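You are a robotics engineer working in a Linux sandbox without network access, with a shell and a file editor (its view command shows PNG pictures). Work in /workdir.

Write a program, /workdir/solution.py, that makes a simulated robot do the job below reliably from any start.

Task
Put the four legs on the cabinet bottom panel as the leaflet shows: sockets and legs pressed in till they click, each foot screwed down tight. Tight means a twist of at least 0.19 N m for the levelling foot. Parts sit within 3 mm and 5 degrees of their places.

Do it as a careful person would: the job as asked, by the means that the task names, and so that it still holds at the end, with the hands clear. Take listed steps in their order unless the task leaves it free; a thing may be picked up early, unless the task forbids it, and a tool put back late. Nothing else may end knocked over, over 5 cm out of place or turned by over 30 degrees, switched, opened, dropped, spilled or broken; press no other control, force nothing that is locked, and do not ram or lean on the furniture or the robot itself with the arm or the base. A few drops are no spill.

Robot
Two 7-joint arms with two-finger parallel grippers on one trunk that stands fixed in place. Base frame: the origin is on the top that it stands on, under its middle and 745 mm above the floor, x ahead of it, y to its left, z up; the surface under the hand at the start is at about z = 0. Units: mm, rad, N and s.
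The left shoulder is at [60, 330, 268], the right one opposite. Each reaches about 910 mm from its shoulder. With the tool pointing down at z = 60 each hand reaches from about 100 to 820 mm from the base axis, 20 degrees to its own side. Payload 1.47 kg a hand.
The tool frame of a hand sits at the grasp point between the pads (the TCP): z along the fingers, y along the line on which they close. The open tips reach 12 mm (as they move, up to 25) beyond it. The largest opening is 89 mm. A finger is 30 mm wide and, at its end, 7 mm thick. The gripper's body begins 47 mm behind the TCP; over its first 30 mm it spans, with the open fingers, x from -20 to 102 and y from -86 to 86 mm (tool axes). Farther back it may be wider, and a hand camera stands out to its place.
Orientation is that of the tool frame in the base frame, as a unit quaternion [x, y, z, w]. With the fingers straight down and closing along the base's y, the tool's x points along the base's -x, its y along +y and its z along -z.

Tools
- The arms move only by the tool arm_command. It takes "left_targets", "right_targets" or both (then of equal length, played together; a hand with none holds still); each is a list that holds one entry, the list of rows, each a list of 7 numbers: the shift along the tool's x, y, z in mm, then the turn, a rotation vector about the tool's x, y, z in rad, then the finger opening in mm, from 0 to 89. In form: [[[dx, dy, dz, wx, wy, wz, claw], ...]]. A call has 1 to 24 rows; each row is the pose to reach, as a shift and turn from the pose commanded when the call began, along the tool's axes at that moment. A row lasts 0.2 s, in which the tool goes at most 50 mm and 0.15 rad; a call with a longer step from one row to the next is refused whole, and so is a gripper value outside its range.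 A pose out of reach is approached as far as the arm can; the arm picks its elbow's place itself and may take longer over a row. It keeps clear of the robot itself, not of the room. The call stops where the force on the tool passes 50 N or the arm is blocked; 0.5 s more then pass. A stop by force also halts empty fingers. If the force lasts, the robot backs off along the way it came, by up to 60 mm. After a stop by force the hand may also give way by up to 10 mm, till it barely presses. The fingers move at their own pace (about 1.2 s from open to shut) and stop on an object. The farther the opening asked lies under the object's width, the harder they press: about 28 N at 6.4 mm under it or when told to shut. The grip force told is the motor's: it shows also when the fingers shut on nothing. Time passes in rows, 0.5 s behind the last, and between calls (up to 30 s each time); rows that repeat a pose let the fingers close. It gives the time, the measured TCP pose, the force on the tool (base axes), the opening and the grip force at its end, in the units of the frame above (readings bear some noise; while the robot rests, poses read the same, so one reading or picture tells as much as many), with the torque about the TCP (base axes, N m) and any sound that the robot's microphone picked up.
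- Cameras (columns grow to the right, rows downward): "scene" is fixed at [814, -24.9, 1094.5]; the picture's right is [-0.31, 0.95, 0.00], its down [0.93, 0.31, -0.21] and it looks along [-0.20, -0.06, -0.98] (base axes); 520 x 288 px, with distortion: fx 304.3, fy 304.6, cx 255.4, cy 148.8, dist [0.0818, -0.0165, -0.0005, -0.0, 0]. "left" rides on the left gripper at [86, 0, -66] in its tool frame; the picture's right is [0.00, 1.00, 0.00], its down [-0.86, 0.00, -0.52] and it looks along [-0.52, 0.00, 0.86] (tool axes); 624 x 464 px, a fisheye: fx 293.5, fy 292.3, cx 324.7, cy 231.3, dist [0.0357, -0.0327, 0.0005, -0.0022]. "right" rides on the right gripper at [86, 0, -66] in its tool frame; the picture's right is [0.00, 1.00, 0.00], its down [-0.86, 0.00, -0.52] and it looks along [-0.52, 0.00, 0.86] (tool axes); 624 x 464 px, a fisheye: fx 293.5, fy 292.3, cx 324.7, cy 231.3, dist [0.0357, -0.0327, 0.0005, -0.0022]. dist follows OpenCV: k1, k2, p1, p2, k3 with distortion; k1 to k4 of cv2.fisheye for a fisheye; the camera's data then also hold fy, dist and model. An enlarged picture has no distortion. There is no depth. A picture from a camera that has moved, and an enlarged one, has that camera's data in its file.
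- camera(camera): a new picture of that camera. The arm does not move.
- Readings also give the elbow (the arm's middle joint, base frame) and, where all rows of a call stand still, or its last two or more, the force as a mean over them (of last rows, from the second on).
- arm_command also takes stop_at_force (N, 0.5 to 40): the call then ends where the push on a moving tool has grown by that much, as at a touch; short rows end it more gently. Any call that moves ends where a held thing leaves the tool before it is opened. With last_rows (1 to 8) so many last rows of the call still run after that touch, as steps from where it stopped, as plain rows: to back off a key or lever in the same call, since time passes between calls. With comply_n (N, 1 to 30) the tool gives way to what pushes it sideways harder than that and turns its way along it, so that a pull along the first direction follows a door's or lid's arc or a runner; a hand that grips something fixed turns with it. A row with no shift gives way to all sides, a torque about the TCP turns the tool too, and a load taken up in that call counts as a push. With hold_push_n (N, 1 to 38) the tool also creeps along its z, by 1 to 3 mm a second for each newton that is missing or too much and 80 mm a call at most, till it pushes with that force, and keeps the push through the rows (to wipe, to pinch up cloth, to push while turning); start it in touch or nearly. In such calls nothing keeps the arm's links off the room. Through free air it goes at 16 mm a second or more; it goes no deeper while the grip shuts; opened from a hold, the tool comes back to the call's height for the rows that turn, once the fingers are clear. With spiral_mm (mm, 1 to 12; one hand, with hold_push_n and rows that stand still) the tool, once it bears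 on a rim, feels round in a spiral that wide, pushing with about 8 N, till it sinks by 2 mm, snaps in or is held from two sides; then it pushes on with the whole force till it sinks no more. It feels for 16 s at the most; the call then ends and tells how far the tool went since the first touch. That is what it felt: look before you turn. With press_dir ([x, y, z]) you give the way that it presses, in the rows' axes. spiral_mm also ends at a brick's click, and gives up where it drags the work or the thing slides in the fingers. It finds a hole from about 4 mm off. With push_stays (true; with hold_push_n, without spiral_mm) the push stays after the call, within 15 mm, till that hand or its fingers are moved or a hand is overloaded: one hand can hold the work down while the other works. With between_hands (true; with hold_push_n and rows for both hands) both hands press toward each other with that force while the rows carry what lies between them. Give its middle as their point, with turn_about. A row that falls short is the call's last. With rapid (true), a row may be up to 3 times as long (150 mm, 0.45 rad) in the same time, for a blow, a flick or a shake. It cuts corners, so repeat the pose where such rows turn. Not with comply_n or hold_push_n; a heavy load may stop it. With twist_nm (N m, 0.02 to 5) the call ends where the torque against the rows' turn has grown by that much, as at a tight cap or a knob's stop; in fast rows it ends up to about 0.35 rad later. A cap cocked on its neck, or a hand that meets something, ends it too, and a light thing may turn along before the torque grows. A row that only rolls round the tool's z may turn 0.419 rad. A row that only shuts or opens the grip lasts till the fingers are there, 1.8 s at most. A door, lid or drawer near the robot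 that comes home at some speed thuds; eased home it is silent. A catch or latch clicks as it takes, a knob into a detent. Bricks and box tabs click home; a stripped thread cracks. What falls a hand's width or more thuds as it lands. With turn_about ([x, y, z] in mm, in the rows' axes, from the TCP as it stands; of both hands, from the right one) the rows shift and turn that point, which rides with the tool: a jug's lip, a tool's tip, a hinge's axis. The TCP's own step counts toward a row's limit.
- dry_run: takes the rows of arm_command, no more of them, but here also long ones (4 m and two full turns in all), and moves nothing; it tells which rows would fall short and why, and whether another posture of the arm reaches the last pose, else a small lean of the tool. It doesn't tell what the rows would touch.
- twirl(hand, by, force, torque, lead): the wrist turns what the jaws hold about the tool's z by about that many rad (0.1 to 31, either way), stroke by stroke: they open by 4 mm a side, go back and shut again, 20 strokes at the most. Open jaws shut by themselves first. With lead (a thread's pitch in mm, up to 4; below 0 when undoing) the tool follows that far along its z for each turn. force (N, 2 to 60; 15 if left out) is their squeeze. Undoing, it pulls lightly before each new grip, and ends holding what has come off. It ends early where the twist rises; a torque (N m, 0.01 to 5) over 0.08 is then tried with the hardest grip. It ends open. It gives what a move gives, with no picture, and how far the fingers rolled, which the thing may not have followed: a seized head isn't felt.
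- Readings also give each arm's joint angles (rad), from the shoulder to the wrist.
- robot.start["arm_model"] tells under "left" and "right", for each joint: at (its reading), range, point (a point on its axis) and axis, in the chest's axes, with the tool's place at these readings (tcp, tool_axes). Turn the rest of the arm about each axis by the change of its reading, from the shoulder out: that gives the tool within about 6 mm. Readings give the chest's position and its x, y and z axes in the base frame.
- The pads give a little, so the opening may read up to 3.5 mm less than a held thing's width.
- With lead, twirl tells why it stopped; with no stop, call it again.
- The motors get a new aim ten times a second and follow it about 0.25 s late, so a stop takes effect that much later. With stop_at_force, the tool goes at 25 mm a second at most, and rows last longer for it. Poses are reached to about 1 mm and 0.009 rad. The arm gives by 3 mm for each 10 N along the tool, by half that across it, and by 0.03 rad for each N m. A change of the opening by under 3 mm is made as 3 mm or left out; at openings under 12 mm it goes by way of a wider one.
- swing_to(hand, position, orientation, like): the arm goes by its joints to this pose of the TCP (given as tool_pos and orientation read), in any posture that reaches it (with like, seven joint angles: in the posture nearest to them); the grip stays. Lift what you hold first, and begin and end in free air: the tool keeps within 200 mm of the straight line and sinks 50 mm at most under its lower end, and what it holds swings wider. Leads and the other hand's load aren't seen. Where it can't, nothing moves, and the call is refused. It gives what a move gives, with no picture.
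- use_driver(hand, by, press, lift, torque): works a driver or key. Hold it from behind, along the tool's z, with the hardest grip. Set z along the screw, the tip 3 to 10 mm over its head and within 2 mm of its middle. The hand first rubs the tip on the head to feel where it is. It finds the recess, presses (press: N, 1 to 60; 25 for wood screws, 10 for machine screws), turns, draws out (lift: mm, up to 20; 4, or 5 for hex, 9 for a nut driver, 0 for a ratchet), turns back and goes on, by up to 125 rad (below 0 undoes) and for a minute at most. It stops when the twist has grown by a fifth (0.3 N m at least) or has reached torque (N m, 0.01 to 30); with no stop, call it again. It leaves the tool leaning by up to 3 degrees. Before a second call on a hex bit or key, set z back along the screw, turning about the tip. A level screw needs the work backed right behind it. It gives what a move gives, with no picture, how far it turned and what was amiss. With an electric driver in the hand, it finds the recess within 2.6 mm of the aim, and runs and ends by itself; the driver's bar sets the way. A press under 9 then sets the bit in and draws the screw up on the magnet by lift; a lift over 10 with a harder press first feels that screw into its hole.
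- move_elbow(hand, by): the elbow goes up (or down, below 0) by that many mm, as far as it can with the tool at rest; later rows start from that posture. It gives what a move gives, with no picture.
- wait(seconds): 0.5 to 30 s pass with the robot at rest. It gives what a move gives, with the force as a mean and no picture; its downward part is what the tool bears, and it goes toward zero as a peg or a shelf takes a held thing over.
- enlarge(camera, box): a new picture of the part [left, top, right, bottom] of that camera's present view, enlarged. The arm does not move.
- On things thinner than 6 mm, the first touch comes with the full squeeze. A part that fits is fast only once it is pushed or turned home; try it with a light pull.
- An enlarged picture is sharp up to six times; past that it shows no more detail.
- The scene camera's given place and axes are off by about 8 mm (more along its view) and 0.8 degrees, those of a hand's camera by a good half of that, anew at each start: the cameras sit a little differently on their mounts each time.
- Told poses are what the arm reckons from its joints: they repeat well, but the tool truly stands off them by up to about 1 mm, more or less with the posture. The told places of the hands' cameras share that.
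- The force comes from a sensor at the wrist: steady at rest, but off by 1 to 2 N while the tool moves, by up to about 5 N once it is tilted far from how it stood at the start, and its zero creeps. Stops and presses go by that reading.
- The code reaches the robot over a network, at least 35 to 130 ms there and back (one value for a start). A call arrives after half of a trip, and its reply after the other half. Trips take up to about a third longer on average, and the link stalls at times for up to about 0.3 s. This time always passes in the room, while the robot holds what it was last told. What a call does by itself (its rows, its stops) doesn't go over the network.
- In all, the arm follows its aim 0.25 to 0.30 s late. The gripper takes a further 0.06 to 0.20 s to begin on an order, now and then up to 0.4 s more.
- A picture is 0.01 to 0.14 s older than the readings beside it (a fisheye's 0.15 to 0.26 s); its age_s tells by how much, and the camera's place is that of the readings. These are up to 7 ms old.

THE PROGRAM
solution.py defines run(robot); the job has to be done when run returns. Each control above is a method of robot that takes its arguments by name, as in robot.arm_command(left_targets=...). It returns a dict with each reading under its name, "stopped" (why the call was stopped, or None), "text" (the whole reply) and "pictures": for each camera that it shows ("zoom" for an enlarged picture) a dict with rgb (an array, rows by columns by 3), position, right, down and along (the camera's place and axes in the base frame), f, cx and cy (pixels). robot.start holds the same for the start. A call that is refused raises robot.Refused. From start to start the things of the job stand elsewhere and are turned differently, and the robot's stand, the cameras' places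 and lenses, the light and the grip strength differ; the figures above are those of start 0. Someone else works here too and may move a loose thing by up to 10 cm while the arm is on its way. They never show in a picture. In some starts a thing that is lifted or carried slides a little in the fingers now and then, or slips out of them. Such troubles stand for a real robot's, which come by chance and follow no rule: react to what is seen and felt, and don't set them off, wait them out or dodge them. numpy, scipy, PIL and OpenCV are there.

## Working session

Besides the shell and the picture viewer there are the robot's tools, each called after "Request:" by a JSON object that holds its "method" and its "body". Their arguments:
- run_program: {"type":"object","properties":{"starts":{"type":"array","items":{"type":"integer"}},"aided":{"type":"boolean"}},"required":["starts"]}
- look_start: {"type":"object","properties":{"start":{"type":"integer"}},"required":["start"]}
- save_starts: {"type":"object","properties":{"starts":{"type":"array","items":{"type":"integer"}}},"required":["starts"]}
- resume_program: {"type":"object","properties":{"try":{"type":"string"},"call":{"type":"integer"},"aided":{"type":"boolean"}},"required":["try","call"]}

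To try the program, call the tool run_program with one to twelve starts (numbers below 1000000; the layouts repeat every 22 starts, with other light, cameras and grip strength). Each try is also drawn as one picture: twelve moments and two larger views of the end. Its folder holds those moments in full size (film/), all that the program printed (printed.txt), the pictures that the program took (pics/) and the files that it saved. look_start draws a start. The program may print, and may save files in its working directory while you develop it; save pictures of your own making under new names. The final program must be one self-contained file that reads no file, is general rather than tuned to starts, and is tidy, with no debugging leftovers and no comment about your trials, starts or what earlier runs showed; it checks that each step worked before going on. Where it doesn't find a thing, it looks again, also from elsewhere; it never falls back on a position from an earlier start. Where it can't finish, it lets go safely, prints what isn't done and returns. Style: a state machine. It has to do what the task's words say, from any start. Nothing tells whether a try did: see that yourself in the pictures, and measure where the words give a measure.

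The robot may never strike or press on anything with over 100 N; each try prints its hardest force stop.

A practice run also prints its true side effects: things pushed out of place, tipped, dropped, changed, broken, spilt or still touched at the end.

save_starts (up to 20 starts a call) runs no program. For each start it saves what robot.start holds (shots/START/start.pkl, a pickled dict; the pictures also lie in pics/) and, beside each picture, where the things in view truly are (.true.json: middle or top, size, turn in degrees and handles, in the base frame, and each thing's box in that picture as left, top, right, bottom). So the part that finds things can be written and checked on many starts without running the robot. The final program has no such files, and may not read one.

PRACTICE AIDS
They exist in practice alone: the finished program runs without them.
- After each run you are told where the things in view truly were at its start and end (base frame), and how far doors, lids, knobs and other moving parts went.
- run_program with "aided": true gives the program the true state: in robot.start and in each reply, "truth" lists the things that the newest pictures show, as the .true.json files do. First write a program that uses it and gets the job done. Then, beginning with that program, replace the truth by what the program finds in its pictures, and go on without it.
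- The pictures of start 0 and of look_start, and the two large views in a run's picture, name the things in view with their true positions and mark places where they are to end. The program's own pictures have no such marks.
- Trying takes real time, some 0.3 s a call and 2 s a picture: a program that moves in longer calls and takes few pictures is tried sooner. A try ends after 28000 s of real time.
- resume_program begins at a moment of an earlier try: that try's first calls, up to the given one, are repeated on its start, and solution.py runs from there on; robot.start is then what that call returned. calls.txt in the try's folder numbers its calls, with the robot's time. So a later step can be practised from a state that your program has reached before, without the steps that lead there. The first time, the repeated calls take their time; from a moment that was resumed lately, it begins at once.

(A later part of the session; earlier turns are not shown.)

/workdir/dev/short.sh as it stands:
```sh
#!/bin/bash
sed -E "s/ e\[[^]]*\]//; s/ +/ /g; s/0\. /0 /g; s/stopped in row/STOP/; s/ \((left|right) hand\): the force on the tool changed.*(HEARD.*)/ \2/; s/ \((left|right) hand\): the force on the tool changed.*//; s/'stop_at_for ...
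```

```bash
cd /workdir; cat runs/082_start313/log.txt | dev/short.sh 210 | head -70
```

```text
PLAN the near right foot
VERIFY the near right foot
 #1 798.0 r n2 [ -0.15 0.1 -27.85 0 0 0 74.9 ] -> [405.6, -243.9, 210.3] tilt[-6 0] F[0.2, 0.6, -0.7] T[-0.11, 0.06, -0.01] g74.9 j7 0.77 
 #2 799.0 r n2 [ 0 0 0 0 0 -0.55 74.9 ] -> [405.4, -244.4, 209.8] tilt[-4 -8] F[0.4, 0.5, -0.2] T[-0.1, 0.07, -0.01] g74.9 j7 0.25 
RESEAT_LEG the near right foot
 #3 800.1 r n2 [ -0.18 0.36 -45.2 0 0 0 71. ] -> [405.4, -244.7, 255.9] tilt[-4 -6] F[0.3, 0.5, 0.0] T[-0.09, 0.04, -0.01] g70.7 j7 0.25 
 way [0] of 3 [ 406.13 -237.7 99.98] yaw -90 lean 60
 #5 801.6 r n4 [ 0 0 0 0 0 1.57 71. ] -> [405.4, -244.5, 255.2] tilt[-10 -1] F[0.0, 0.4, -0.7] T[-0.08, 0.03, 0.0] g70.7 j7 1.75 
 #6 804.2 r n10 [-45.83 -0.41 0.13 0.01 1.05 0 71. ] -> [406.8, -198.5, 255.4] tilt[ 5 -866] F[1.6, -2.4, -0.2] T[0.13, 0.13, -0.23] g70.7 j7 2.58 
 #7 806.2 r n7 [-115.09 1.58 66.69 0 0 0 71. ] -> [405.2, -200.2, 121.4] tilt[ 2 -868] F[1.5, -2.5, -0.4] T[0.1, 0.12, -0.22] g70.7 j7 2.81 
 #8 807.3 r n2 [ 0.08 -0.93 -1.81 0 0 0 71. ] -> [406.7, -198.1, 123.0] tilt[ 3 -866] F[1.4, -2.5, -0.4] T[0.11, 0.11, -0.19] g70.7 j7 2.81 
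 #9 811.3 r n17 [-0.17 0.72 45.81 0 0 0 71. ] {saf: 5} -> [406.3, -238.0, 99.9] tilt[ 3 -868] F[1.3, -2.3, -0.3] T[0.11, 0.1, -0.17] g70.7 j7 2.83 
 #10 813.1 r n2 [0 0 0 0 0 0 0.] -> [406.1, -237.8, 100.1] tilt[ 2 -868] F[0.5, -2.2, 0.3] T[0.08, 0.14, -0.2] g34.7 j7 2.83 
 #11 815.7 r n10 [0 0 0 0 0 0 0.] {push: 23, 'comply_n': 1.5, 'press_dir': [-0.8677970308424887, 0.0005144084403015947, 0.49691855333134494]} -> [405.8, -237.5, 99.7] tilt[ 3 -871] F[1.6, -3.2, 21.4] T[0.1, 0.0
 #12 818.4 r n2 [ 0 0 0 0 0 0 71.] -> [405.0, -237.6, 100.2] tilt[ 3 -871] F[1.1, -2.5, -0.4] T[0.11, 0.1, -0.16] g71.3 j7 2.83 
 #13 819.8 r n2 [ 0 0 0 0 0 0 87.3] -> [405.0, -237.6, 100.2] tilt[ 3 -871] F[1.1, -2.7, -0.5] T[0.11, 0.1, -0.16] g87.1 j7 2.83 
 #14 821.4 r n5 [ -0 -0 -45. 0 0 0 87.3] -> [402.6, -199.1, 113.6] tilt[ -3 -871] F[1.2, -2.6, -0.2] T[0.14, 0.1, -0.18] g87.1 j7 2.83 
 #15 822.2 r n1 [ 39.17 0.4 -22.14 0 0 0 87.3 ] -> [402.6, -199.8, 159.2] tilt[ 2 -870] F[1.3, -2.3, -0.5] T[0.07, 0.1, -0.18] g87.1 j7 2.74 
 #16 823.6 r n4 [ 83.34 0.64 -47.24 0 0 0 87.3 ] -> [402.5, -199.3, 255.0] tilt[ 1 -869] F[1.4, -2.6, 0.0] T[0.15, 0.1, -0.2] g87.1 j7 2.56 
 #17 826.2 r n10 [ 0 0 0 0.01 -1.05 0 87.3 ] -> [402.7, -199.7, 254.5] tilt[ 4 -7] F[0.5, 0.4, -0.3] T[-0.1, 0.09, -0.01] g87.1 j7 1.83 
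 #18 827.6 r n4 [ 0 0 0 0 0 -1.56 87.3 ] -> [403.0, -199.8, 254.1] tilt[-4 -4] F[0.3, 0.4, -0.5] T[-0.08, 0.05, -0.02] g87.1 j7 0.33 
 #19 828.9 r n2 [ 0 0 0 0 0 0 76.] -> [402.9, -199.5, 254.2] tilt[-4 -6] F[0.2, 0.3, -0.3] T[-0.08, 0.04, -0.01] g76.3 j7 0.34 
VERIFY the near right foot
 #20 830.1 r n3 [ 3.16 44.98 29.21 0.01 0 0 76. ] -> [406.5, -244.8, 225.4] tilt[-2 6] F[0.3, 0.5, -0.6] T[-0.09, 0.05, -0.01] g76.3 j7 0.23 
 #21 look 0 right [('leg', [404.0, -245.0, 79.0], 19.0, 0), ('foot', [404.0, -245.0, 130.0], 109.0, 0)]
 locate ['FOOT'] [ 405.22 -244.61 149.73] [0.07 0 0 ] moved [-0.91 0.04 -0.52] share 0.79
SCREW the near right foot
 #22 832.3 r n7 [ 0 0 0 0 0 -2.58 38. ] -> [405.5, -244.5, 225.3] tilt[ 2 -1] F[0.3, 0.3, -0.3] T[-0.06, 0.05, -0.01] g38.3 j7 -2.20 
 #23 833.3 r n2 [ 0.23 -0.25 27.55 0 0 0 38. ] -> [405.3, -244.3, 197.9] tilt[ 2 -1] F[0.3, 0.8, -0.5] T[-0.15, 0.06, -0.02] g38.3 j7 -2.20 
 #24 837.9 r n22 [ 0.05 -0.01 26.65 0 0 0 38. ] {saf: 1.5} -> [406.0, -244.3, 176.5] tilt[2 1] F[-0.3, 0.4, 0.4] T[-0.11, 0.03, 0.0] g38.3 j7 -2.20 STOP 20
 #25 841.2 r n12 [ 0 0 0 0 0 4.7 38. ] {push: np.float64(2.1)} -> [405.5, -244.4, 176.1] tilt[0 4] F[0.2, 1.1, 1.4] T[-0.13, 0.02, -0.01] g38.3 j7 2.27 
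 #26 842.2 r n2 [-0.03 0.02 -7. 0 0 0 38. ] -> [405.1, -244.5, 182.6] tilt[-1 6] F[0.4, 0.2, -0.1] T[-0.05, 0.08, -0.02] g38.3 j7 2.26 
 #27 845.3 r n12 [ 0 0 0 0 0 -4.61 38. ] -> [405.4, -244.1, 182.9] tilt[0 0] F[0.3, 0.2, -0.1] T[-0.05, 0.06, -0.01] g38.3 j7 -2.13 
 #28 846.3 r n2 [-0.16 -0.51 2.3 0 0 0 38. ] -> [405.3, -245.0, 180.8] tilt[0 0] F[0.0, 0.1, -0.4] T[-0.04, 0.01, -0.01] g38.3 j7 -2.13 
 #29 848.2 r n10 [ 0 0 9.55 0 0 0 38. ] {saf: 1.5} -> [405.2, -244.9, 176.1] tilt[0 0] F[-0.1, 0.0, 0.4] T[-0.06, 0.05, -0.02] g38.3 j7 -2.13 STOP 7
 #30 851.6 r n12 [ 0 0 0 0 0 4.7 38. ] {push: np.float64(2.2)} -> [405.9, -245.0, 176.0] tilt[3 4] F[0.8, 1.1, 2.5] T[-0.11, 0.0, 0.01] g38.3 j7 2.35 
 #31 852.6 r n2 [-0.03 -0 -7. 0 0 0 38. ] -> [405.1, -245.1, 182.5] tilt[2 5] F[0.3, 0.5, -0.6] T[-0.11, 0.06, -0.02] g38.3 j7 2.34 
TIGHTEN the near right foot
 #32 854.5 r n6 [ 0 0 0 0 0 -2.2 68. ] -> [405.4, -244.9, 182.4] tilt[-2 0] F[0.3, 0.6, -0.9] T[-0.12, 0.06, -0.01] g68.4 j7 0.23 
 #33 855.5 r n2 [-0.17 -0.3 2.15 0 0 0 68. ] -> [405.4, -244.8, 180.0] tilt[-4 2] F[0.5, 0.7, -0.6] T[-0.12, 0.09, -0.01] g68.4 j7 0.24 
 #34 857.7 r n8 [ 0.12 0.06 30.75 0 0 0 68. ] {saf: 3} -> [405.3, -244.7, 149.9] tilt[-4 2] F[0.5, 0.2, -0.5] T[-0.05, 0.08, 0.0] g68.4 j7 0.24 
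 #35 858.7 r n2 [ 0 0 0 0 0 0 68.] -> [404.9, -244.8, 149.7] tilt[-2 2] F[0.3, 0.4, -0.6] T[-0.07, 0.06, -0.01] g68.4 j7 0.24 
 #36 look 1 right [('leg', [404.0, -245.0, 79.0], 19.0, 0), ('foot', [404.0, -245.0, 129.0], 35.0, 0)]
 off centre -0.11
 locate ['FOOT'] [ 405.39 -244.93 149.43] [0 0 0.] moved [-0.74 -0.29 -0.82] share 0.71
 #37 860.1 r n2 [ 0 0 0 0 0 0 60.] -> [404.9, -244.8, 149.6] tilt[-2 2] F[0.3, 0.4, -0.5] T[-0.08, 0.06, 0.0] g60.5 j7 0.24 
 #38 861.1 r n2 [ 0 0 0 0 0 0 57.] -> [404.9, -244.8, 149.6] tilt[-2 2] F[0.2, 0.4, -0.6] T[-0.08, 0.05, -0.01] g57.2 j7 0.24 
 #39 862.5 r n2 [0 0 0 0 0 0 0.] -> [405.0, -245.1, 149.8] tilt[-4 0] F[-1.8, -1.8, 0.5] T[-0.07, 0.03, 0.01] g54.7 j7 0.24 
 #40 863.3 r n1 [0 0 0 0 0 0.05 0 ] -> [405.3, -244.3, 149.5] tilt[-2 0] F[0.1, 0.5, -0.6] T[-0.16, 0.15, -0.01] g54.7 j7 0.29 HEARD pop
 #41 864.7 r n2 [ 0 0 0 0 0 0 75.3] -> [405.3, -244.4, 149.4] tilt[-4 0] F[0.6, 0.4, -0.9] T[-0.09, 0.1, -0.01] g75.6 j7 0.29 
 #42 865.7 r n2 [ -0.13 0 -32.85 0 0 0 75.3 ] -> [405.0, -244.5, 182.4] tilt[-2 2] F[0.6, 0.1, -0.3] T[-0.05, 0.12, -0.02] g75.6 j7 0.29 
VERIFY the near right foot
 #43 866.8 r n2 [ -0.06 -0.05 -27.85 0 0 0 75.3 ] -> [404.9, -244.5, 210.7] tilt[-2 2] F[0.6, 0.4, -0.5] T[-0.08, 0.09, -0.01] g75.6 j7 0.29 
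 #44 867.6 r n1 [ 0 0 0 0 0 -0.05 75.3 ] -> [405.1, -244.5, 210.7] tilt[-2 0] F[0.3, -0.1, -0.4] T[-0.01, 0.06, -0.02] g75.6 j7 0.24 
RESEAT_LEG the near right foot
 #45 868.7 r n2 [ -0.09 0 -44.3 0 0 0 71. ] -> [404.9, -244.5, 254.5] tilt[0 2] F[0.5, 0.4, -0.8] T[-0.09, 0.09, -0.02] g71.6 j7 0.24 
 way [0] of 3 [ 406.13 -237.7 99.98] yaw -90 lean 60
 #47 870.2 r n4 [ 0 0 0 0 0 1.57 71. ] -> [405.3, -245.4, 254.3] tilt[0 6] F[0.4, -0.1, 0.0] T[-0.03, 0.09, -0.02] g71.6 j7 1.71 
 #48 872.8 r n10 [-46.73 -0.7 -0.44 0 1.06 0 71. ] -> [406.5, -197.7, 255.1] tilt[ 3 -867] F[1.4, -2.4, -0.5] T[0.08, 0.11, -0.21] g71.6 j7 2.59 
 #49 874.8 r n7 [-114.65 0.35 66.88 0 0 0 71. ] -> [405.1, -199.3, 121.7] tilt[ 1 -868] F[1.0, -2.7, -0.2] T[0.14, 0.08, -0.16] g71.6 j7 2.83 
 #50 876.3 r n4 [ 0.27 -1.03 -0.88 0 0 0 71. ] -> [405.8, -199.0, 123.1] tilt[ 1 -868] F[1.2, -2.2, -0.3] T[0.1, 0.09, -0.18] g71.6 j7 2.83 
 #51 880.3 r n17 [-0.85 -0.27 45.08 0 0 0 71. ] {saf: 5} -> [406.6, -237.7, 99.4] tilt[ 1 -868] F[1.4, -2.5, -0.7] T[0.09, 0.11, -0.21] g71.6 j7 2.83 
 #52 882.1 r n2 [0 0 0 0 0 0 0.] -> [406.4, -237.6, 99.5] tilt[ 0 -867] F[0.0, -2.9, 0.5] T[0.11, 0.13, -0.19] g34.7 j7 2.83 
 #53 884.7 r n10 [0 0 0 0 0 0 0.] {push: 23, 'comply_n': 1.5, 'press_dir': [-0.8674401333025468, -0.0026408617885690933, 0.49753456260351797]} -> [405.0, -238.0, 99.3] tilt[ 2 -871] F[0.4, -3.9, 24.2] T[0.16, 0
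 #54 886.7 r n2 [ 0 0 0 0 0 0 71.] -> [405.0, -238.0, 99.3] tilt[ 2 -871] F[1.3, -2.9, -0.5] T[0.13, 0.11, -0.2] g71.3 j7 2.84 
 #55 888.2 r n2 [ 0 0 0 0 0 0 87.3] -> [405.0, -238.0, 99.2] tilt[ 2 -871] F[1.4, -2.9, -0.5] T[0.13, 0.11, -0.2] g87.1 j7 2.84 
 #56 889.8 r n5 [ -0 0 -45. 0 0 0 87.3] -> [402.9, -199.9, 113.0] tilt[ -1 -870] F[0.8, -2.6, -0.4] T[0.12, 0.06, -0.12] g87.1 j7 2.83 
 #57 890.6 r n1 [ 39.15 0.41 -22.19 0 0 0 87.3 ] -> [402.3, -200.3, 157.8] tilt[ 1 -870] F[0.8, -2.5, -0.3] T[0.1, 0.07, -0.12] g87.1 j7 2.75 
 #58 892.0 r n4 [ 84.55 1.03 -47.93 0 0 0 87.3 ] -> [402.0, -200.2, 255.4] tilt[ 1 -870] F[1.0, -2.8, -0.9] T[0.07, 0.08, -0.15] g87.1 j7 2.56 
 #59 894.6 r n10 [ 0 0 0 0.01 -1.06 0.01 87.3 ] -> [403.0, -199.7, 255.4] tilt[4 4] F[0.4, 0.4, -0.3] T[-0.08, 0.08, -0.01] g87.1 j7 1.81 
```

```bash
cd /workdir; ls; ls dev src; wc -l src/*; wc -l runs/082_start313/log.txt
```

```text
dev
pics
runs
shots
solution.py
src
start0
dev:
ba0.py
base.py
build.sh
cal.pkl
dbg.py
drop.py
drop_s.py
geo.py
js.sh
kin.py
lg.sh
mkres.py
mkres2.py
mont.py
post.py
py.sh
rec.sh
reseat.py
short.sh
st.py
stop_after.py
stud_off.py
t_head.py
tune.py
util.py
vt.py

src:
10_head.py
20_shapes.py
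30_vision.py
40_arm.py
45_parts.py
50_job.py
   56 src/10_head.py
  115 src/20_shapes.py
  324 src/30_vision.py
  210 src/40_arm.py
  173 src/45_parts.py
  531 src/50_job.py
 1409 total
217 runs/082_start313/log.txt
```

```bash
cd /workdir; cat src/50_job.py
```

```text
# ---------------------------------------------------------------- the job

OPEN = 76.0
LOOKOUT_Z, CLEAR_Z = 300.0, 200.0
HOLDER_Y = 350.0                   # from the panel's middle
BOTH_REACH = 110.0                 # in y, either way
THREAD = 9.0                       # that a foot runs down
TIGHT = 0.25                       # N m
SWEEP = 2.35                       # of the wrist joint either way
MOST_VISITS = 12                   # to one state for one part


@dataclass(eq=False)
class Task:
    kind: Kind
    arm: Arm
    end: int   # of the panel: 1 is the far one, -1 the near one
    placed: bool = False   # it has entered its seat
    fast: bool = False     # it clicked, or it is tight
    done: bool = False
    last_seen: np.ndarray = None

    def __str__(self):
        return f"the {'far' if self.end > 0 else 'near'} {self.arm.name} {self.kind.name}"

    def spot(self, z):
        return spot_on(self.arm.panel, self.end * CORNER_X, self.arm.side * CORNER_Y, z)

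    def slot(self):
        return spot_on(self.arm.holder, self.kind.slot_x, -self.end * self.arm.side * SLOT_Y, self.kind.stored_top)

    def whereabouts(self):
        return self.spot(self.kind.fitted_top) if self.done else self.slot()


class State(Enum):
    CALIBRATE = auto()
    PLAN = auto()
    FIND = auto()
    GRIP = auto()
    AIM = auto()
    ALIGN = auto()
    PRESS_SOCKET = auto()
    PRESS_LEG = auto()
    SET_FOOT = auto()
    SCREW = auto()
    TIGHTEN = auto()
    RESEAT_LEG = auto()
    VERIFY = auto()
    RECOVER = auto()
    SEARCH = auto()
    INSPECT = auto()
    PICK_UP = auto()
    SET_DOWN = auto()
    GIVE_UP = auto()
    PARK = auto()
    END = auto()


FITTING = {SOCKETS: State.PRESS_SOCKET, LEGS: State.PRESS_LEG, FEET: State.SET_FOOT}
AFTER_SETBACK = {State.CALIBRATE: State.CALIBRATE, State.GIVE_UP: State.PARK, State.PARK: State.END}


class Job:
    """The state machine. Each state is the method of that name, and returns the next state."""

    def __init__(self, robot):
        self.arms = [Arm(robot, name) for name in ("left", "right")]
        self.tasks = [Task(kind, arm, end) for kind in (SOCKETS, LEGS, FEET) for arm in self.arms for end in (1, -1)]
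        self.task = self.tasks[0]
        self.arm = self.task.arm   # the one at work
        self.part = self.seat = self.hold = None
        self.strips, self.leads = [], []   # where to look for a lost part

    @property
    def kind(self):
        return self.task.kind

    def run(self):
        state, visits = State.CALIBRATE, Counter()
        while state is not State.END:
            visits[self.task, state] += 1
            if visits[self.task, state] > MOST_VISITS:
                state = State.GIVE_UP
            try:
                state = getattr(self, state.name.lower())()
            except Setback as setback:
                print(f"At {self.task}: {setback}")
                state = AFTER_SETBACK.get(state, State.RECOVER)

    # -------- finding the boards

    def seek(self, arm, shape, half, top, ys):
        for y in ys:
            arm.travel(arm.within_reach(np.array([485.0, y])), LOOKOUT_Z, facing(), LOOKOUT_Z)
            for match in find_boards(arm.look(), shape, half, top):
                if match.share > 0.68 and abs(match.pose[Y] - y) < 200:
                    return match.pose
        raise Setback("a board isn't to be seen")

    def seek_panel(self, arm):
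        y = -75.0 if arm.panel is None else arm.panel[Y]
        arm.panel = self.seek(arm, PANEL, PANEL_HALF, PANEL_TOP, y + arm.side * np.array([60.0, 150.0, -40.0]))

    def seek_holder(self, arm):
        ys = arm.panel[Y] + arm.side * (HOLDER_Y + np.array([0.0, -80.0, 40.0]))
        arm.holder = self.seek(arm, HOLDER, HOLDER_HALF, HOLDER_TOP, ys)

    def stand_by(self, arm):
        y = -75.0 if arm.panel is None else arm.panel[Y]
        arm.travel([485.0, y + arm.side * HOLDER_Y], LOOKOUT_Z, facing(), LOOKOUT_Z)
        arm.settle()

    def hand_over(self, arm):
        if arm is not self.arm:
            self.stand_by(self.arm)
            self.arm = arm

    def calibrate(self):
        for arm in self.arms:
            arm.face()
            self.stand_by(arm)
        for arm in (arm for arm in self.arms if arm.holder is None):
            self.seek_panel(arm)
            views = []
            for z in (200.0, 130.0):
                arm.travel(spot_on(arm.panel, 0.0, arm.side * (300 - z), z), z, facing(), CLEAR_Z)
                views.append(arm.look())
            arm.travel(spot_on(arm.panel, 0.0, arm.side * CORNER_Y, 0.0), 260.0, facing(), 260.0)
            for wrist in SWEEP * np.array([-1, -1 / 3, 1 / 3, 1]):
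                arm.wind(wrist)
                arm.stand()
                views.append(arm.look())
            arm.face()
            result = calibrate(views, arm.panel)
            if result is None:
                raise Setback("the pictures of the panel don't agree")
            arm.mount, arm.panel = result
            self.seek_holder(arm)
        return State.PLAN

    def plan(self):
        waiting = [task for task in self.tasks if not task.done]
        if not waiting:
            return State.PARK
        self.task = waiting[0]
        self.seat, self.task.last_seen = self.task.spot(self.kind.seat_top), self.task.slot()
        return State.FIND

    # -------- fetching a part

    def look_down_on(self, guess, span=7, **options):
        self.hand_over(self.task.arm)
        self.arm.travel(guess, guess[Z] + 75, facing(guess[YAW]), CLEAR_Z)
        return locate(self.arm.look(), self.kind.shape, guess, span, **{"free": self.kind.free, **options})

    def find(self):
        self.hand_over(self.task.arm)
        self.stand_by(self.arm)
        self.arm.claw = OPEN
        match = self.look_down_on(self.task.slot())
        if match.share < 0.55:
            self.seek_holder(self.arm)
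            match = self.look_down_on(self.task.slot())
        if match.share < 0.55:
            return self.begin_search()
        self.part = match.pose
        return State.GRIP

    def grip(self):
        arm, kind, part = self.arm, self.kind, self.part
        arm.claw = OPEN
        arm.go(part[:3] + (FINGER_REACH + 10) * UP, facing(part[YAW]), within=1.0)
        if arm.lower(part[Z] + kind.grip_rise, 6):
            raise Setback("the fingers met something")
        arm.go(part[:3] + kind.grip_rise * UP, within=0.7)
        match = locate(arm.look(), kind.shape, part, 5, (*kind.free, Z))
        if match.share < 0.45 or apart(match.pose, part) > 4:
            raise Setback("it has gone")
        arm.set_claw(0.0)
        if abs(arm.gap - kind.width) > 3:
            raise Setback("the grip failed")
        self.hold = Hold.of(arm, part, match.pose)
        if self.task.placed:
            return FITTING[kind]
        arm.rise(arm.position[Z] + 30, step=10)
        return State.AIM

    def aim(self):
        arm, kind = self.arm, self.kind
        guess = self.task.spot(kind.seat_top)
        arm.travel(guess, kind.aim_z, facing(guess[YAW]), max(kind.aim_z, 170.0))
        view = arm.look()
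        self.hold.follow(arm, view, kind)
        if self.hold.askew:
            return State.SET_DOWN
        match = locate(view, kind.seat, guess, 7, kind.free)
        if match.share < (0.7 if kind is SOCKETS else 0.45):
            self.seek_panel(arm)
            return State.AIM
        self.seat = match.pose
        arm.panel[:2] += (match.pose - guess)[:2]
        return State.ALIGN

    def align(self):
        arm, kind = self.arm, self.kind
        arm.go(*self.hold.tool_for(self.seat + np.r_[(kind.length + 7) * UP, 0, 0, 0]), within=0.5)
        view = arm.look()
        if kind is not SOCKETS and not self.over_socket(view):
            return State.AIM
        slid = self.hold.follow(arm, view, kind)
        return State.SET_DOWN if self.hold.askew else State.ALIGN if slid else FITTING[kind]

    def over_socket(self, view):
        """Whether the socket under a held leg or foot still stands where it stood."""
        socket = pose_at(*self.seat[:2], SOCKETS.fitted_top, self.arm.panel[YAW])
        match = locate(view, FLANGE_FRONT, socket, 3)
        return match.share > 0.8 and apart(match.pose, socket) < 4

    # -------- fitting it

    def over_home(self):
        """How far the held part's top stands above where it is to end."""
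        return self.hold.pose(self.arm)[Z] - self.kind.fitted_top

    def let_go(self):
        self.arm.set_claw(self.kind.width + 20)
        self.hold = None

    def enter(self, rim):
        """Lowers the held part into its seat, and feels round for it if it stays on the rim."""
        arm = self.arm
        if self.task.placed:
            return
        arm.last_sound = None
        if not arm.lower(arm.position[Z] - self.over_home() - 2, 4, step=2):
            raise Setback("nothing takes it")
        try:
            if self.over_home() > rim:
                arm.push(8, rows=5, comply_n=1.5)
            if self.over_home() > rim:
                arm.push(22, spiral_mm=3)
        finally:
            self.task.placed = self.over_home() <= rim or arm.clicked
        if not self.task.placed:
            raise Setback("it doesn't go in")

    def press_socket(self):
        self.enter(rim=9.0)
        for force in (16, 28, 37):
            if not self.arm.clicked:
                self.arm.push(force, comply_n=1.5)
        self.task.fast = self.arm.clicked
        self.let_go()
        return State.VERIFY

    def press_leg(self):
        self.enter(rim=10.0)
        if not self.arm.clicked:
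            self.arm.push(23, rows=10)
        if not self.arm.clicked:
            self.arm.push(32, comply_n=1.5)
        self.task.fast = self.arm.clicked
        self.let_go()
        return State.VERIFY

    def set_foot(self):
        """Lets the foot go with its stud in the leg, short of the thread, where the grip could lever the leg out."""
        arm = self.arm
        arm.stand()
        in_air = arm.force
        for _ in range(6):
            arm.lower(arm.position[Z] - self.over_home() + THREAD + 4, 2.5, step=1.5)
            if self.over_home() < THREAD + 10:
                break
            arm.stand()
            toward_hole = (arm.force - in_air) * [1, 1, 0]
            arm.move(arm.position + 4 * UP + toward_hole / max(np.linalg.norm(toward_hole), 0.8))
        else:
            raise Setback("its stud doesn't go in")
        view = arm.look()
        if not self.over_socket(view):
            raise Setback("nothing takes it")
        arm.jaw_middle = view.in_tool(fit([view], FOOT, self.hold.pose(arm), (X, Y, Z)).pose[:3])[Y]
        self.part = self.seat[:2] - self.hold.offset[Y] * arm.axes[:2, Y]
        self.let_go()
        return State.SCREW

    def screw(self):
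        """Runs the foot down with the finger tips on its top: a grip from the sides could lever the leg out."""
        arm = self.arm
        self.task.placed = True
        home = self.kind.fitted_top + FINGER_REACH
        level = home + THREAD + 10
        arm.rise(level + 6)
        arm.claw = 38.0
        for _ in range(12):
            arm.wind(-SWEEP)
            arm.go([*self.part[:2], level + 4.5], within=0.8)
            in_air = arm.force[Z]
            if not arm.lower(home - 3, 1.5, step=1):
                raise Setback("the knob isn't there")
            arm.roll(2 * SWEEP, hold_push_n=max(2.6 + in_air, 1.0))
            sunk, level = level - arm.position[Z], arm.position[Z]
            arm.rise(level + 7, step=4)
            if arm.popped:
                return State.VERIFY
            if sunk < 0.6 and level < home + 4:
                return State.TIGHTEN
        raise Setback("it doesn't go down")

    def straddle_knob(self):
        """Brings the open fingers down beside the knob, both equally far from it."""
        arm = self.arm
        knob = pose_at(*self.seat[:2], self.kind.fitted_top)
        arm.claw = 68.0
        arm.face(self.seat[YAW])
        arm.go([*self.part[:2], knob[Z] + FINGER_REACH + 6], facing(self.seat[YAW]), within=1.0)
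        if arm.lower(knob[Z] - 1, 3):
            raise Setback("the fingers met something")
        arm.stand()
        for _ in range(10):
            view = arm.look()
            match = locate(view, FOOT, knob, 3, (X, Y, Z))
            if match.share < 0.5:
                raise Setback("the knob isn't there")
            miss = arm.axes.T @ (match.pose[:3] - arm.position)
            miss[Y:] = view.in_tool(match.pose[:3])[Y] - arm.jaw_middle, 0.0
            if abs(miss[Y]) < 0.2 and abs(miss[X]) < 1.5:
                return
            arm.nudge(miss * [0.6, 0.8, 0.0])

    def tighten(self):
        arm = self.arm
        self.straddle_knob()
        slack = arm.twist
        for opening in (60.0, 57.0, 0.0):
            arm.set_claw(opening)
        for _ in range(10):
            if arm.popped or arm.twist - slack > TIGHT:
                break
            arm.roll(0.05)
        self.task.fast = arm.twist - slack > TIGHT
        slipped = arm.popped
        self.let_go()
        arm.rise(self.kind.fitted_top + FINGER_REACH + 8, step=25)
        if slipped and arm.clicked:
            return State.TIGHTEN
        return State.VERIFY if self.task.fast or arm.popped else State.SCREW

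    def verify(self):
        arm, kind, task = self.arm, self.kind, self.task
        arm.rise(kind.fitted_top + 60, step=25)
        arm.face(self.seat[YAW])
        if kind is FEET and arm.popped:
            print(f"At {task}: its leg has come out of the socket's catch")
            return State.RESEAT_LEG
        home = pose_at(*self.seat[:2], kind.fitted_top, self.seat[YAW])
        options = {"free": (*kind.free, Z), "rises": (0.0, 4.0, 8.0)}
        match = self.look_down_on(home, 4, **options)
        if match.share < 0.5 or apart(match.pose, home) > 3:
            self.seek_panel(arm)
            self.seat, home = task.spot(kind.seat_top), task.spot(kind.fitted_top)
            match = self.look_down_on(home, **options)
        if match.share < 0.5 and task.fast:
            raise Setback("it isn't to be seen in its place")
        if match.share < 0.5:
            task.placed, task.last_seen = False, home
            return self.begin_search()
        if task.fast and not arm.popped and np.linalg.norm(match.pose[:3] - home[:3]) < 6:
            task.done = True
            return State.PLAN
        self.part = match.pose
        return State.SCREW if kind is FEET else State.GRIP

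    # -------- when things go wrong

    def recover(self):
        arm, task = self.arm, self.task
        arm.stand()
        if self.hold and arm.holding and not task.placed:
            arm.rise(self.kind.aim_z, step=20)
            return State.SET_DOWN if self.hold.askew else State.AIM
        if self.hold:
            self.hold, task.last_seen = None, arm.position
        at_seat = task.placed or arm is task.arm and apart(arm.position, self.seat) < 20
        self.withdraw()
        return State.VERIFY if at_seat else State.FIND

    def withdraw(self):
        """Opens the fingers just clear of what is between them, and takes the hand up and away."""
        arm = self.arm
        arm.set_claw(min(max(arm.claw, arm.gap + 16), 89.0))
        if tilt_of(-arm.axes[:, Z]) > 0.2:
            arm.move(arm.position - APPROACH * arm.axes[:, Z], step=15)
        arm.straighten()
        arm.set_claw(OPEN)

    def grip_leaning(self, position, axes):
        arm = self.arm
        arm.lean_in(position - APPROACH * axes[:, Z], axes)
        arm.move(position, step=3, stop_at_force=5)
        if np.linalg.norm(arm.position - position) > 8:
            raise Setback("the fingers met something")
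        arm.set_claw(0.0)
        if not arm.holding:
            raise Setback("the grip failed")

    def reseat_leg(self):
        """Presses a leg back into its catch. A push on its foot doesn't do that, so the hand leans in below it."""
        arm = self.arm
        self.task.fast, arm.claw = False, FEET.opening
        others = [(shape, pose) for shape, pose in self.known_things() if apart(pose, self.seat) > 30]
        way = arm.first_way(self.seat, ways_to_shaft(self.seat, arm.side, Terrain(others)))
        if way is None:
            return State.GIVE_UP
        self.grip_leaning(*way)
        for force in (23, 32):
            if not arm.clicked:
                arm.push(force, rows=10, comply_n=1.5, press_dir=(-UP @ arm.axes).tolist())
        arm.set_claw(FEET.opening)
        self.withdraw()
        return State.VERIFY

    def spare_spot(self):
        """The free middle of the panel, or as near to it as both hands get."""
        panel = self.task.arm.panel
        return pose_at(panel[X], np.clip(panel[Y], -BOTH_REACH, BOTH_REACH), PANEL_TOP)

    def known_things(self):
        return ([(PANEL, self.arm.panel)] + [(HOLDER, arm.holder) for arm in self.arms]
                + [(task.kind.loose, task.whereabouts()) for task in self.tasks if task is not self.task])

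    def over_boards(self, y):
        """The y nearest to this one at which the hand keeps off what may stand beside the table."""
        return np.clip(y, self.arms[1].holder[Y] - 30, self.arms[0].holder[Y] + 30)

    def begin_search(self, leads=()):
        ys = self.task.last_seen[Y] + self.task.arm.side * np.array([0.0, -180.0, 180.0, -360.0, 360.0, -540.0])
        self.strips, self.leads = [y for y in ys if abs(y - self.over_boards(y)) < 120], list(leads)
        return self.next_look()

    def next_look(self):
        return State.INSPECT if self.leads else State.SEARCH if self.strips else State.GIVE_UP

    def look_round(self, spot, z, tiles, span, guesses=()):
        """Looks at a spot from three sides with the hand that is nearer, and tells how the lost part might lie."""
        own, shape = self.task.arm, self.kind.loose
        beyond = own.side * (spot[Y] - self.spare_spot()[Y]) < -40
        self.hand_over(next(arm for arm in self.arms if (arm is not own) == beyond))
        arm, views = self.arm, []
        arm.claw = OPEN
        for dx, dy in ((-60, 0), (40, 80), (40, -80)):
            place = np.array([np.clip(spot[X], 470.0, 570.0) + dx, self.over_boards(spot[Y] + dy)])
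            arm.travel(arm.within_reach(place), z, facing(), z)
            views.append(arm.look())
            for thing in self.known_things():
                views[-1].blank(*thing)
        spins = 6 if YAW in self.kind.free else 1
        return fit_loose(views, shape, [*guesses, *guess_loose(views, shape, spins, tiles, span)])

    def search(self):
        """Looks over the next strip of the table for the lost part."""
        y = self.strips.pop(0)
        tiles = [np.array([x, y + dy]) for x in np.linspace(LEAFLET_X + 45, BRINK_X - 45, 4) for dy in (-48.0, 48.0)]
        for match in self.look_round([520.0, y], LOOKOUT_Z, tiles, 50):
            if match.evidence > 30 and len(self.leads) < 2 and all(apart(match.pose, at) > 40 for at in self.leads):
                self.leads.append(match.pose)
        return self.next_look()

    def inspect(self):
        """Looks closely where the lost part may lie."""
        lead = self.leads.pop(0)
        middle = middle_of(self.kind.loose, lead)
        matches = self.look_round(middle, 240.0, [middle], 35, [lead])
        if not matches or matches[0].evidence < 70:
            return self.next_look()
        part = self.part = self.task.last_seen = matches[0].pose
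        if tilt_of(axes_of(part)[:, Z]) < 0.12 and apart(part, self.spare_spot()) < 30:
            yaw = wrap(part[YAW], np.pi) if YAW in self.kind.free else 0.0
            match = self.look_down_on(pose_at(*part[:2], PANEL_TOP + self.kind.length, yaw))
            if match.share > 0.55:
                self.part = match.pose
                return State.GRIP
        return State.PICK_UP

    def pick_up(self):
        """Takes a fallen part as it lies."""
        arm = self.arm
        arm.claw = self.kind.opening
        way = arm.first_way(self.part, ways_to_pick(self.kind, self.part, Terrain(self.known_things())))
        if way is None:
            print(f"At {self.task}: the hand can't get at where it lies")
            return self.next_look()
        self.grip_leaning(*way)
        self.hold = Hold.of(arm, self.part, self.part, askew=True)
        arm.rise(arm.position[Z] + 30, step=10)
        return State.SET_DOWN

    def set_down(self):
        """Stands the held part on the panel to be gripped anew, or lays it there if it can't be turned so far."""
        arm, spot = self.arm, self.spare_spot()
        ways = ways_to_set_down(self.kind, self.hold, spot, self.task.arm.side, Terrain(self.known_things()))
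        way = arm.first_way(spot, ways)
        if way is None or not arm.holding:
            raise Setback("it can't be set down")
        position, axes = way
        arm.lean_in(position + 16 * UP, axes)
        arm.lower(position[Z] - 8, 3, step=1.2)
        self.task.last_seen, self.hold = self.hold.pose(arm), None
        self.withdraw()
        return self.begin_search([self.task.last_seen])

    # -------- the end

    def give_up(self):
        print("Not done:", ", ".join(str(task) for task in self.tasks if not task.done))
        if self.hold and self.arm.holding and not self.task.placed:
            self.arm.hover_over(self.spare_spot())
            self.arm.lower(PANEL_TOP + FINGER_REACH, 3)
        self.withdraw()
        return State.PARK

    def park(self):
        for arm in self.arms:
            self.stand_by(arm)
        return State.END


def run(robot):
    Job(robot).run()
```

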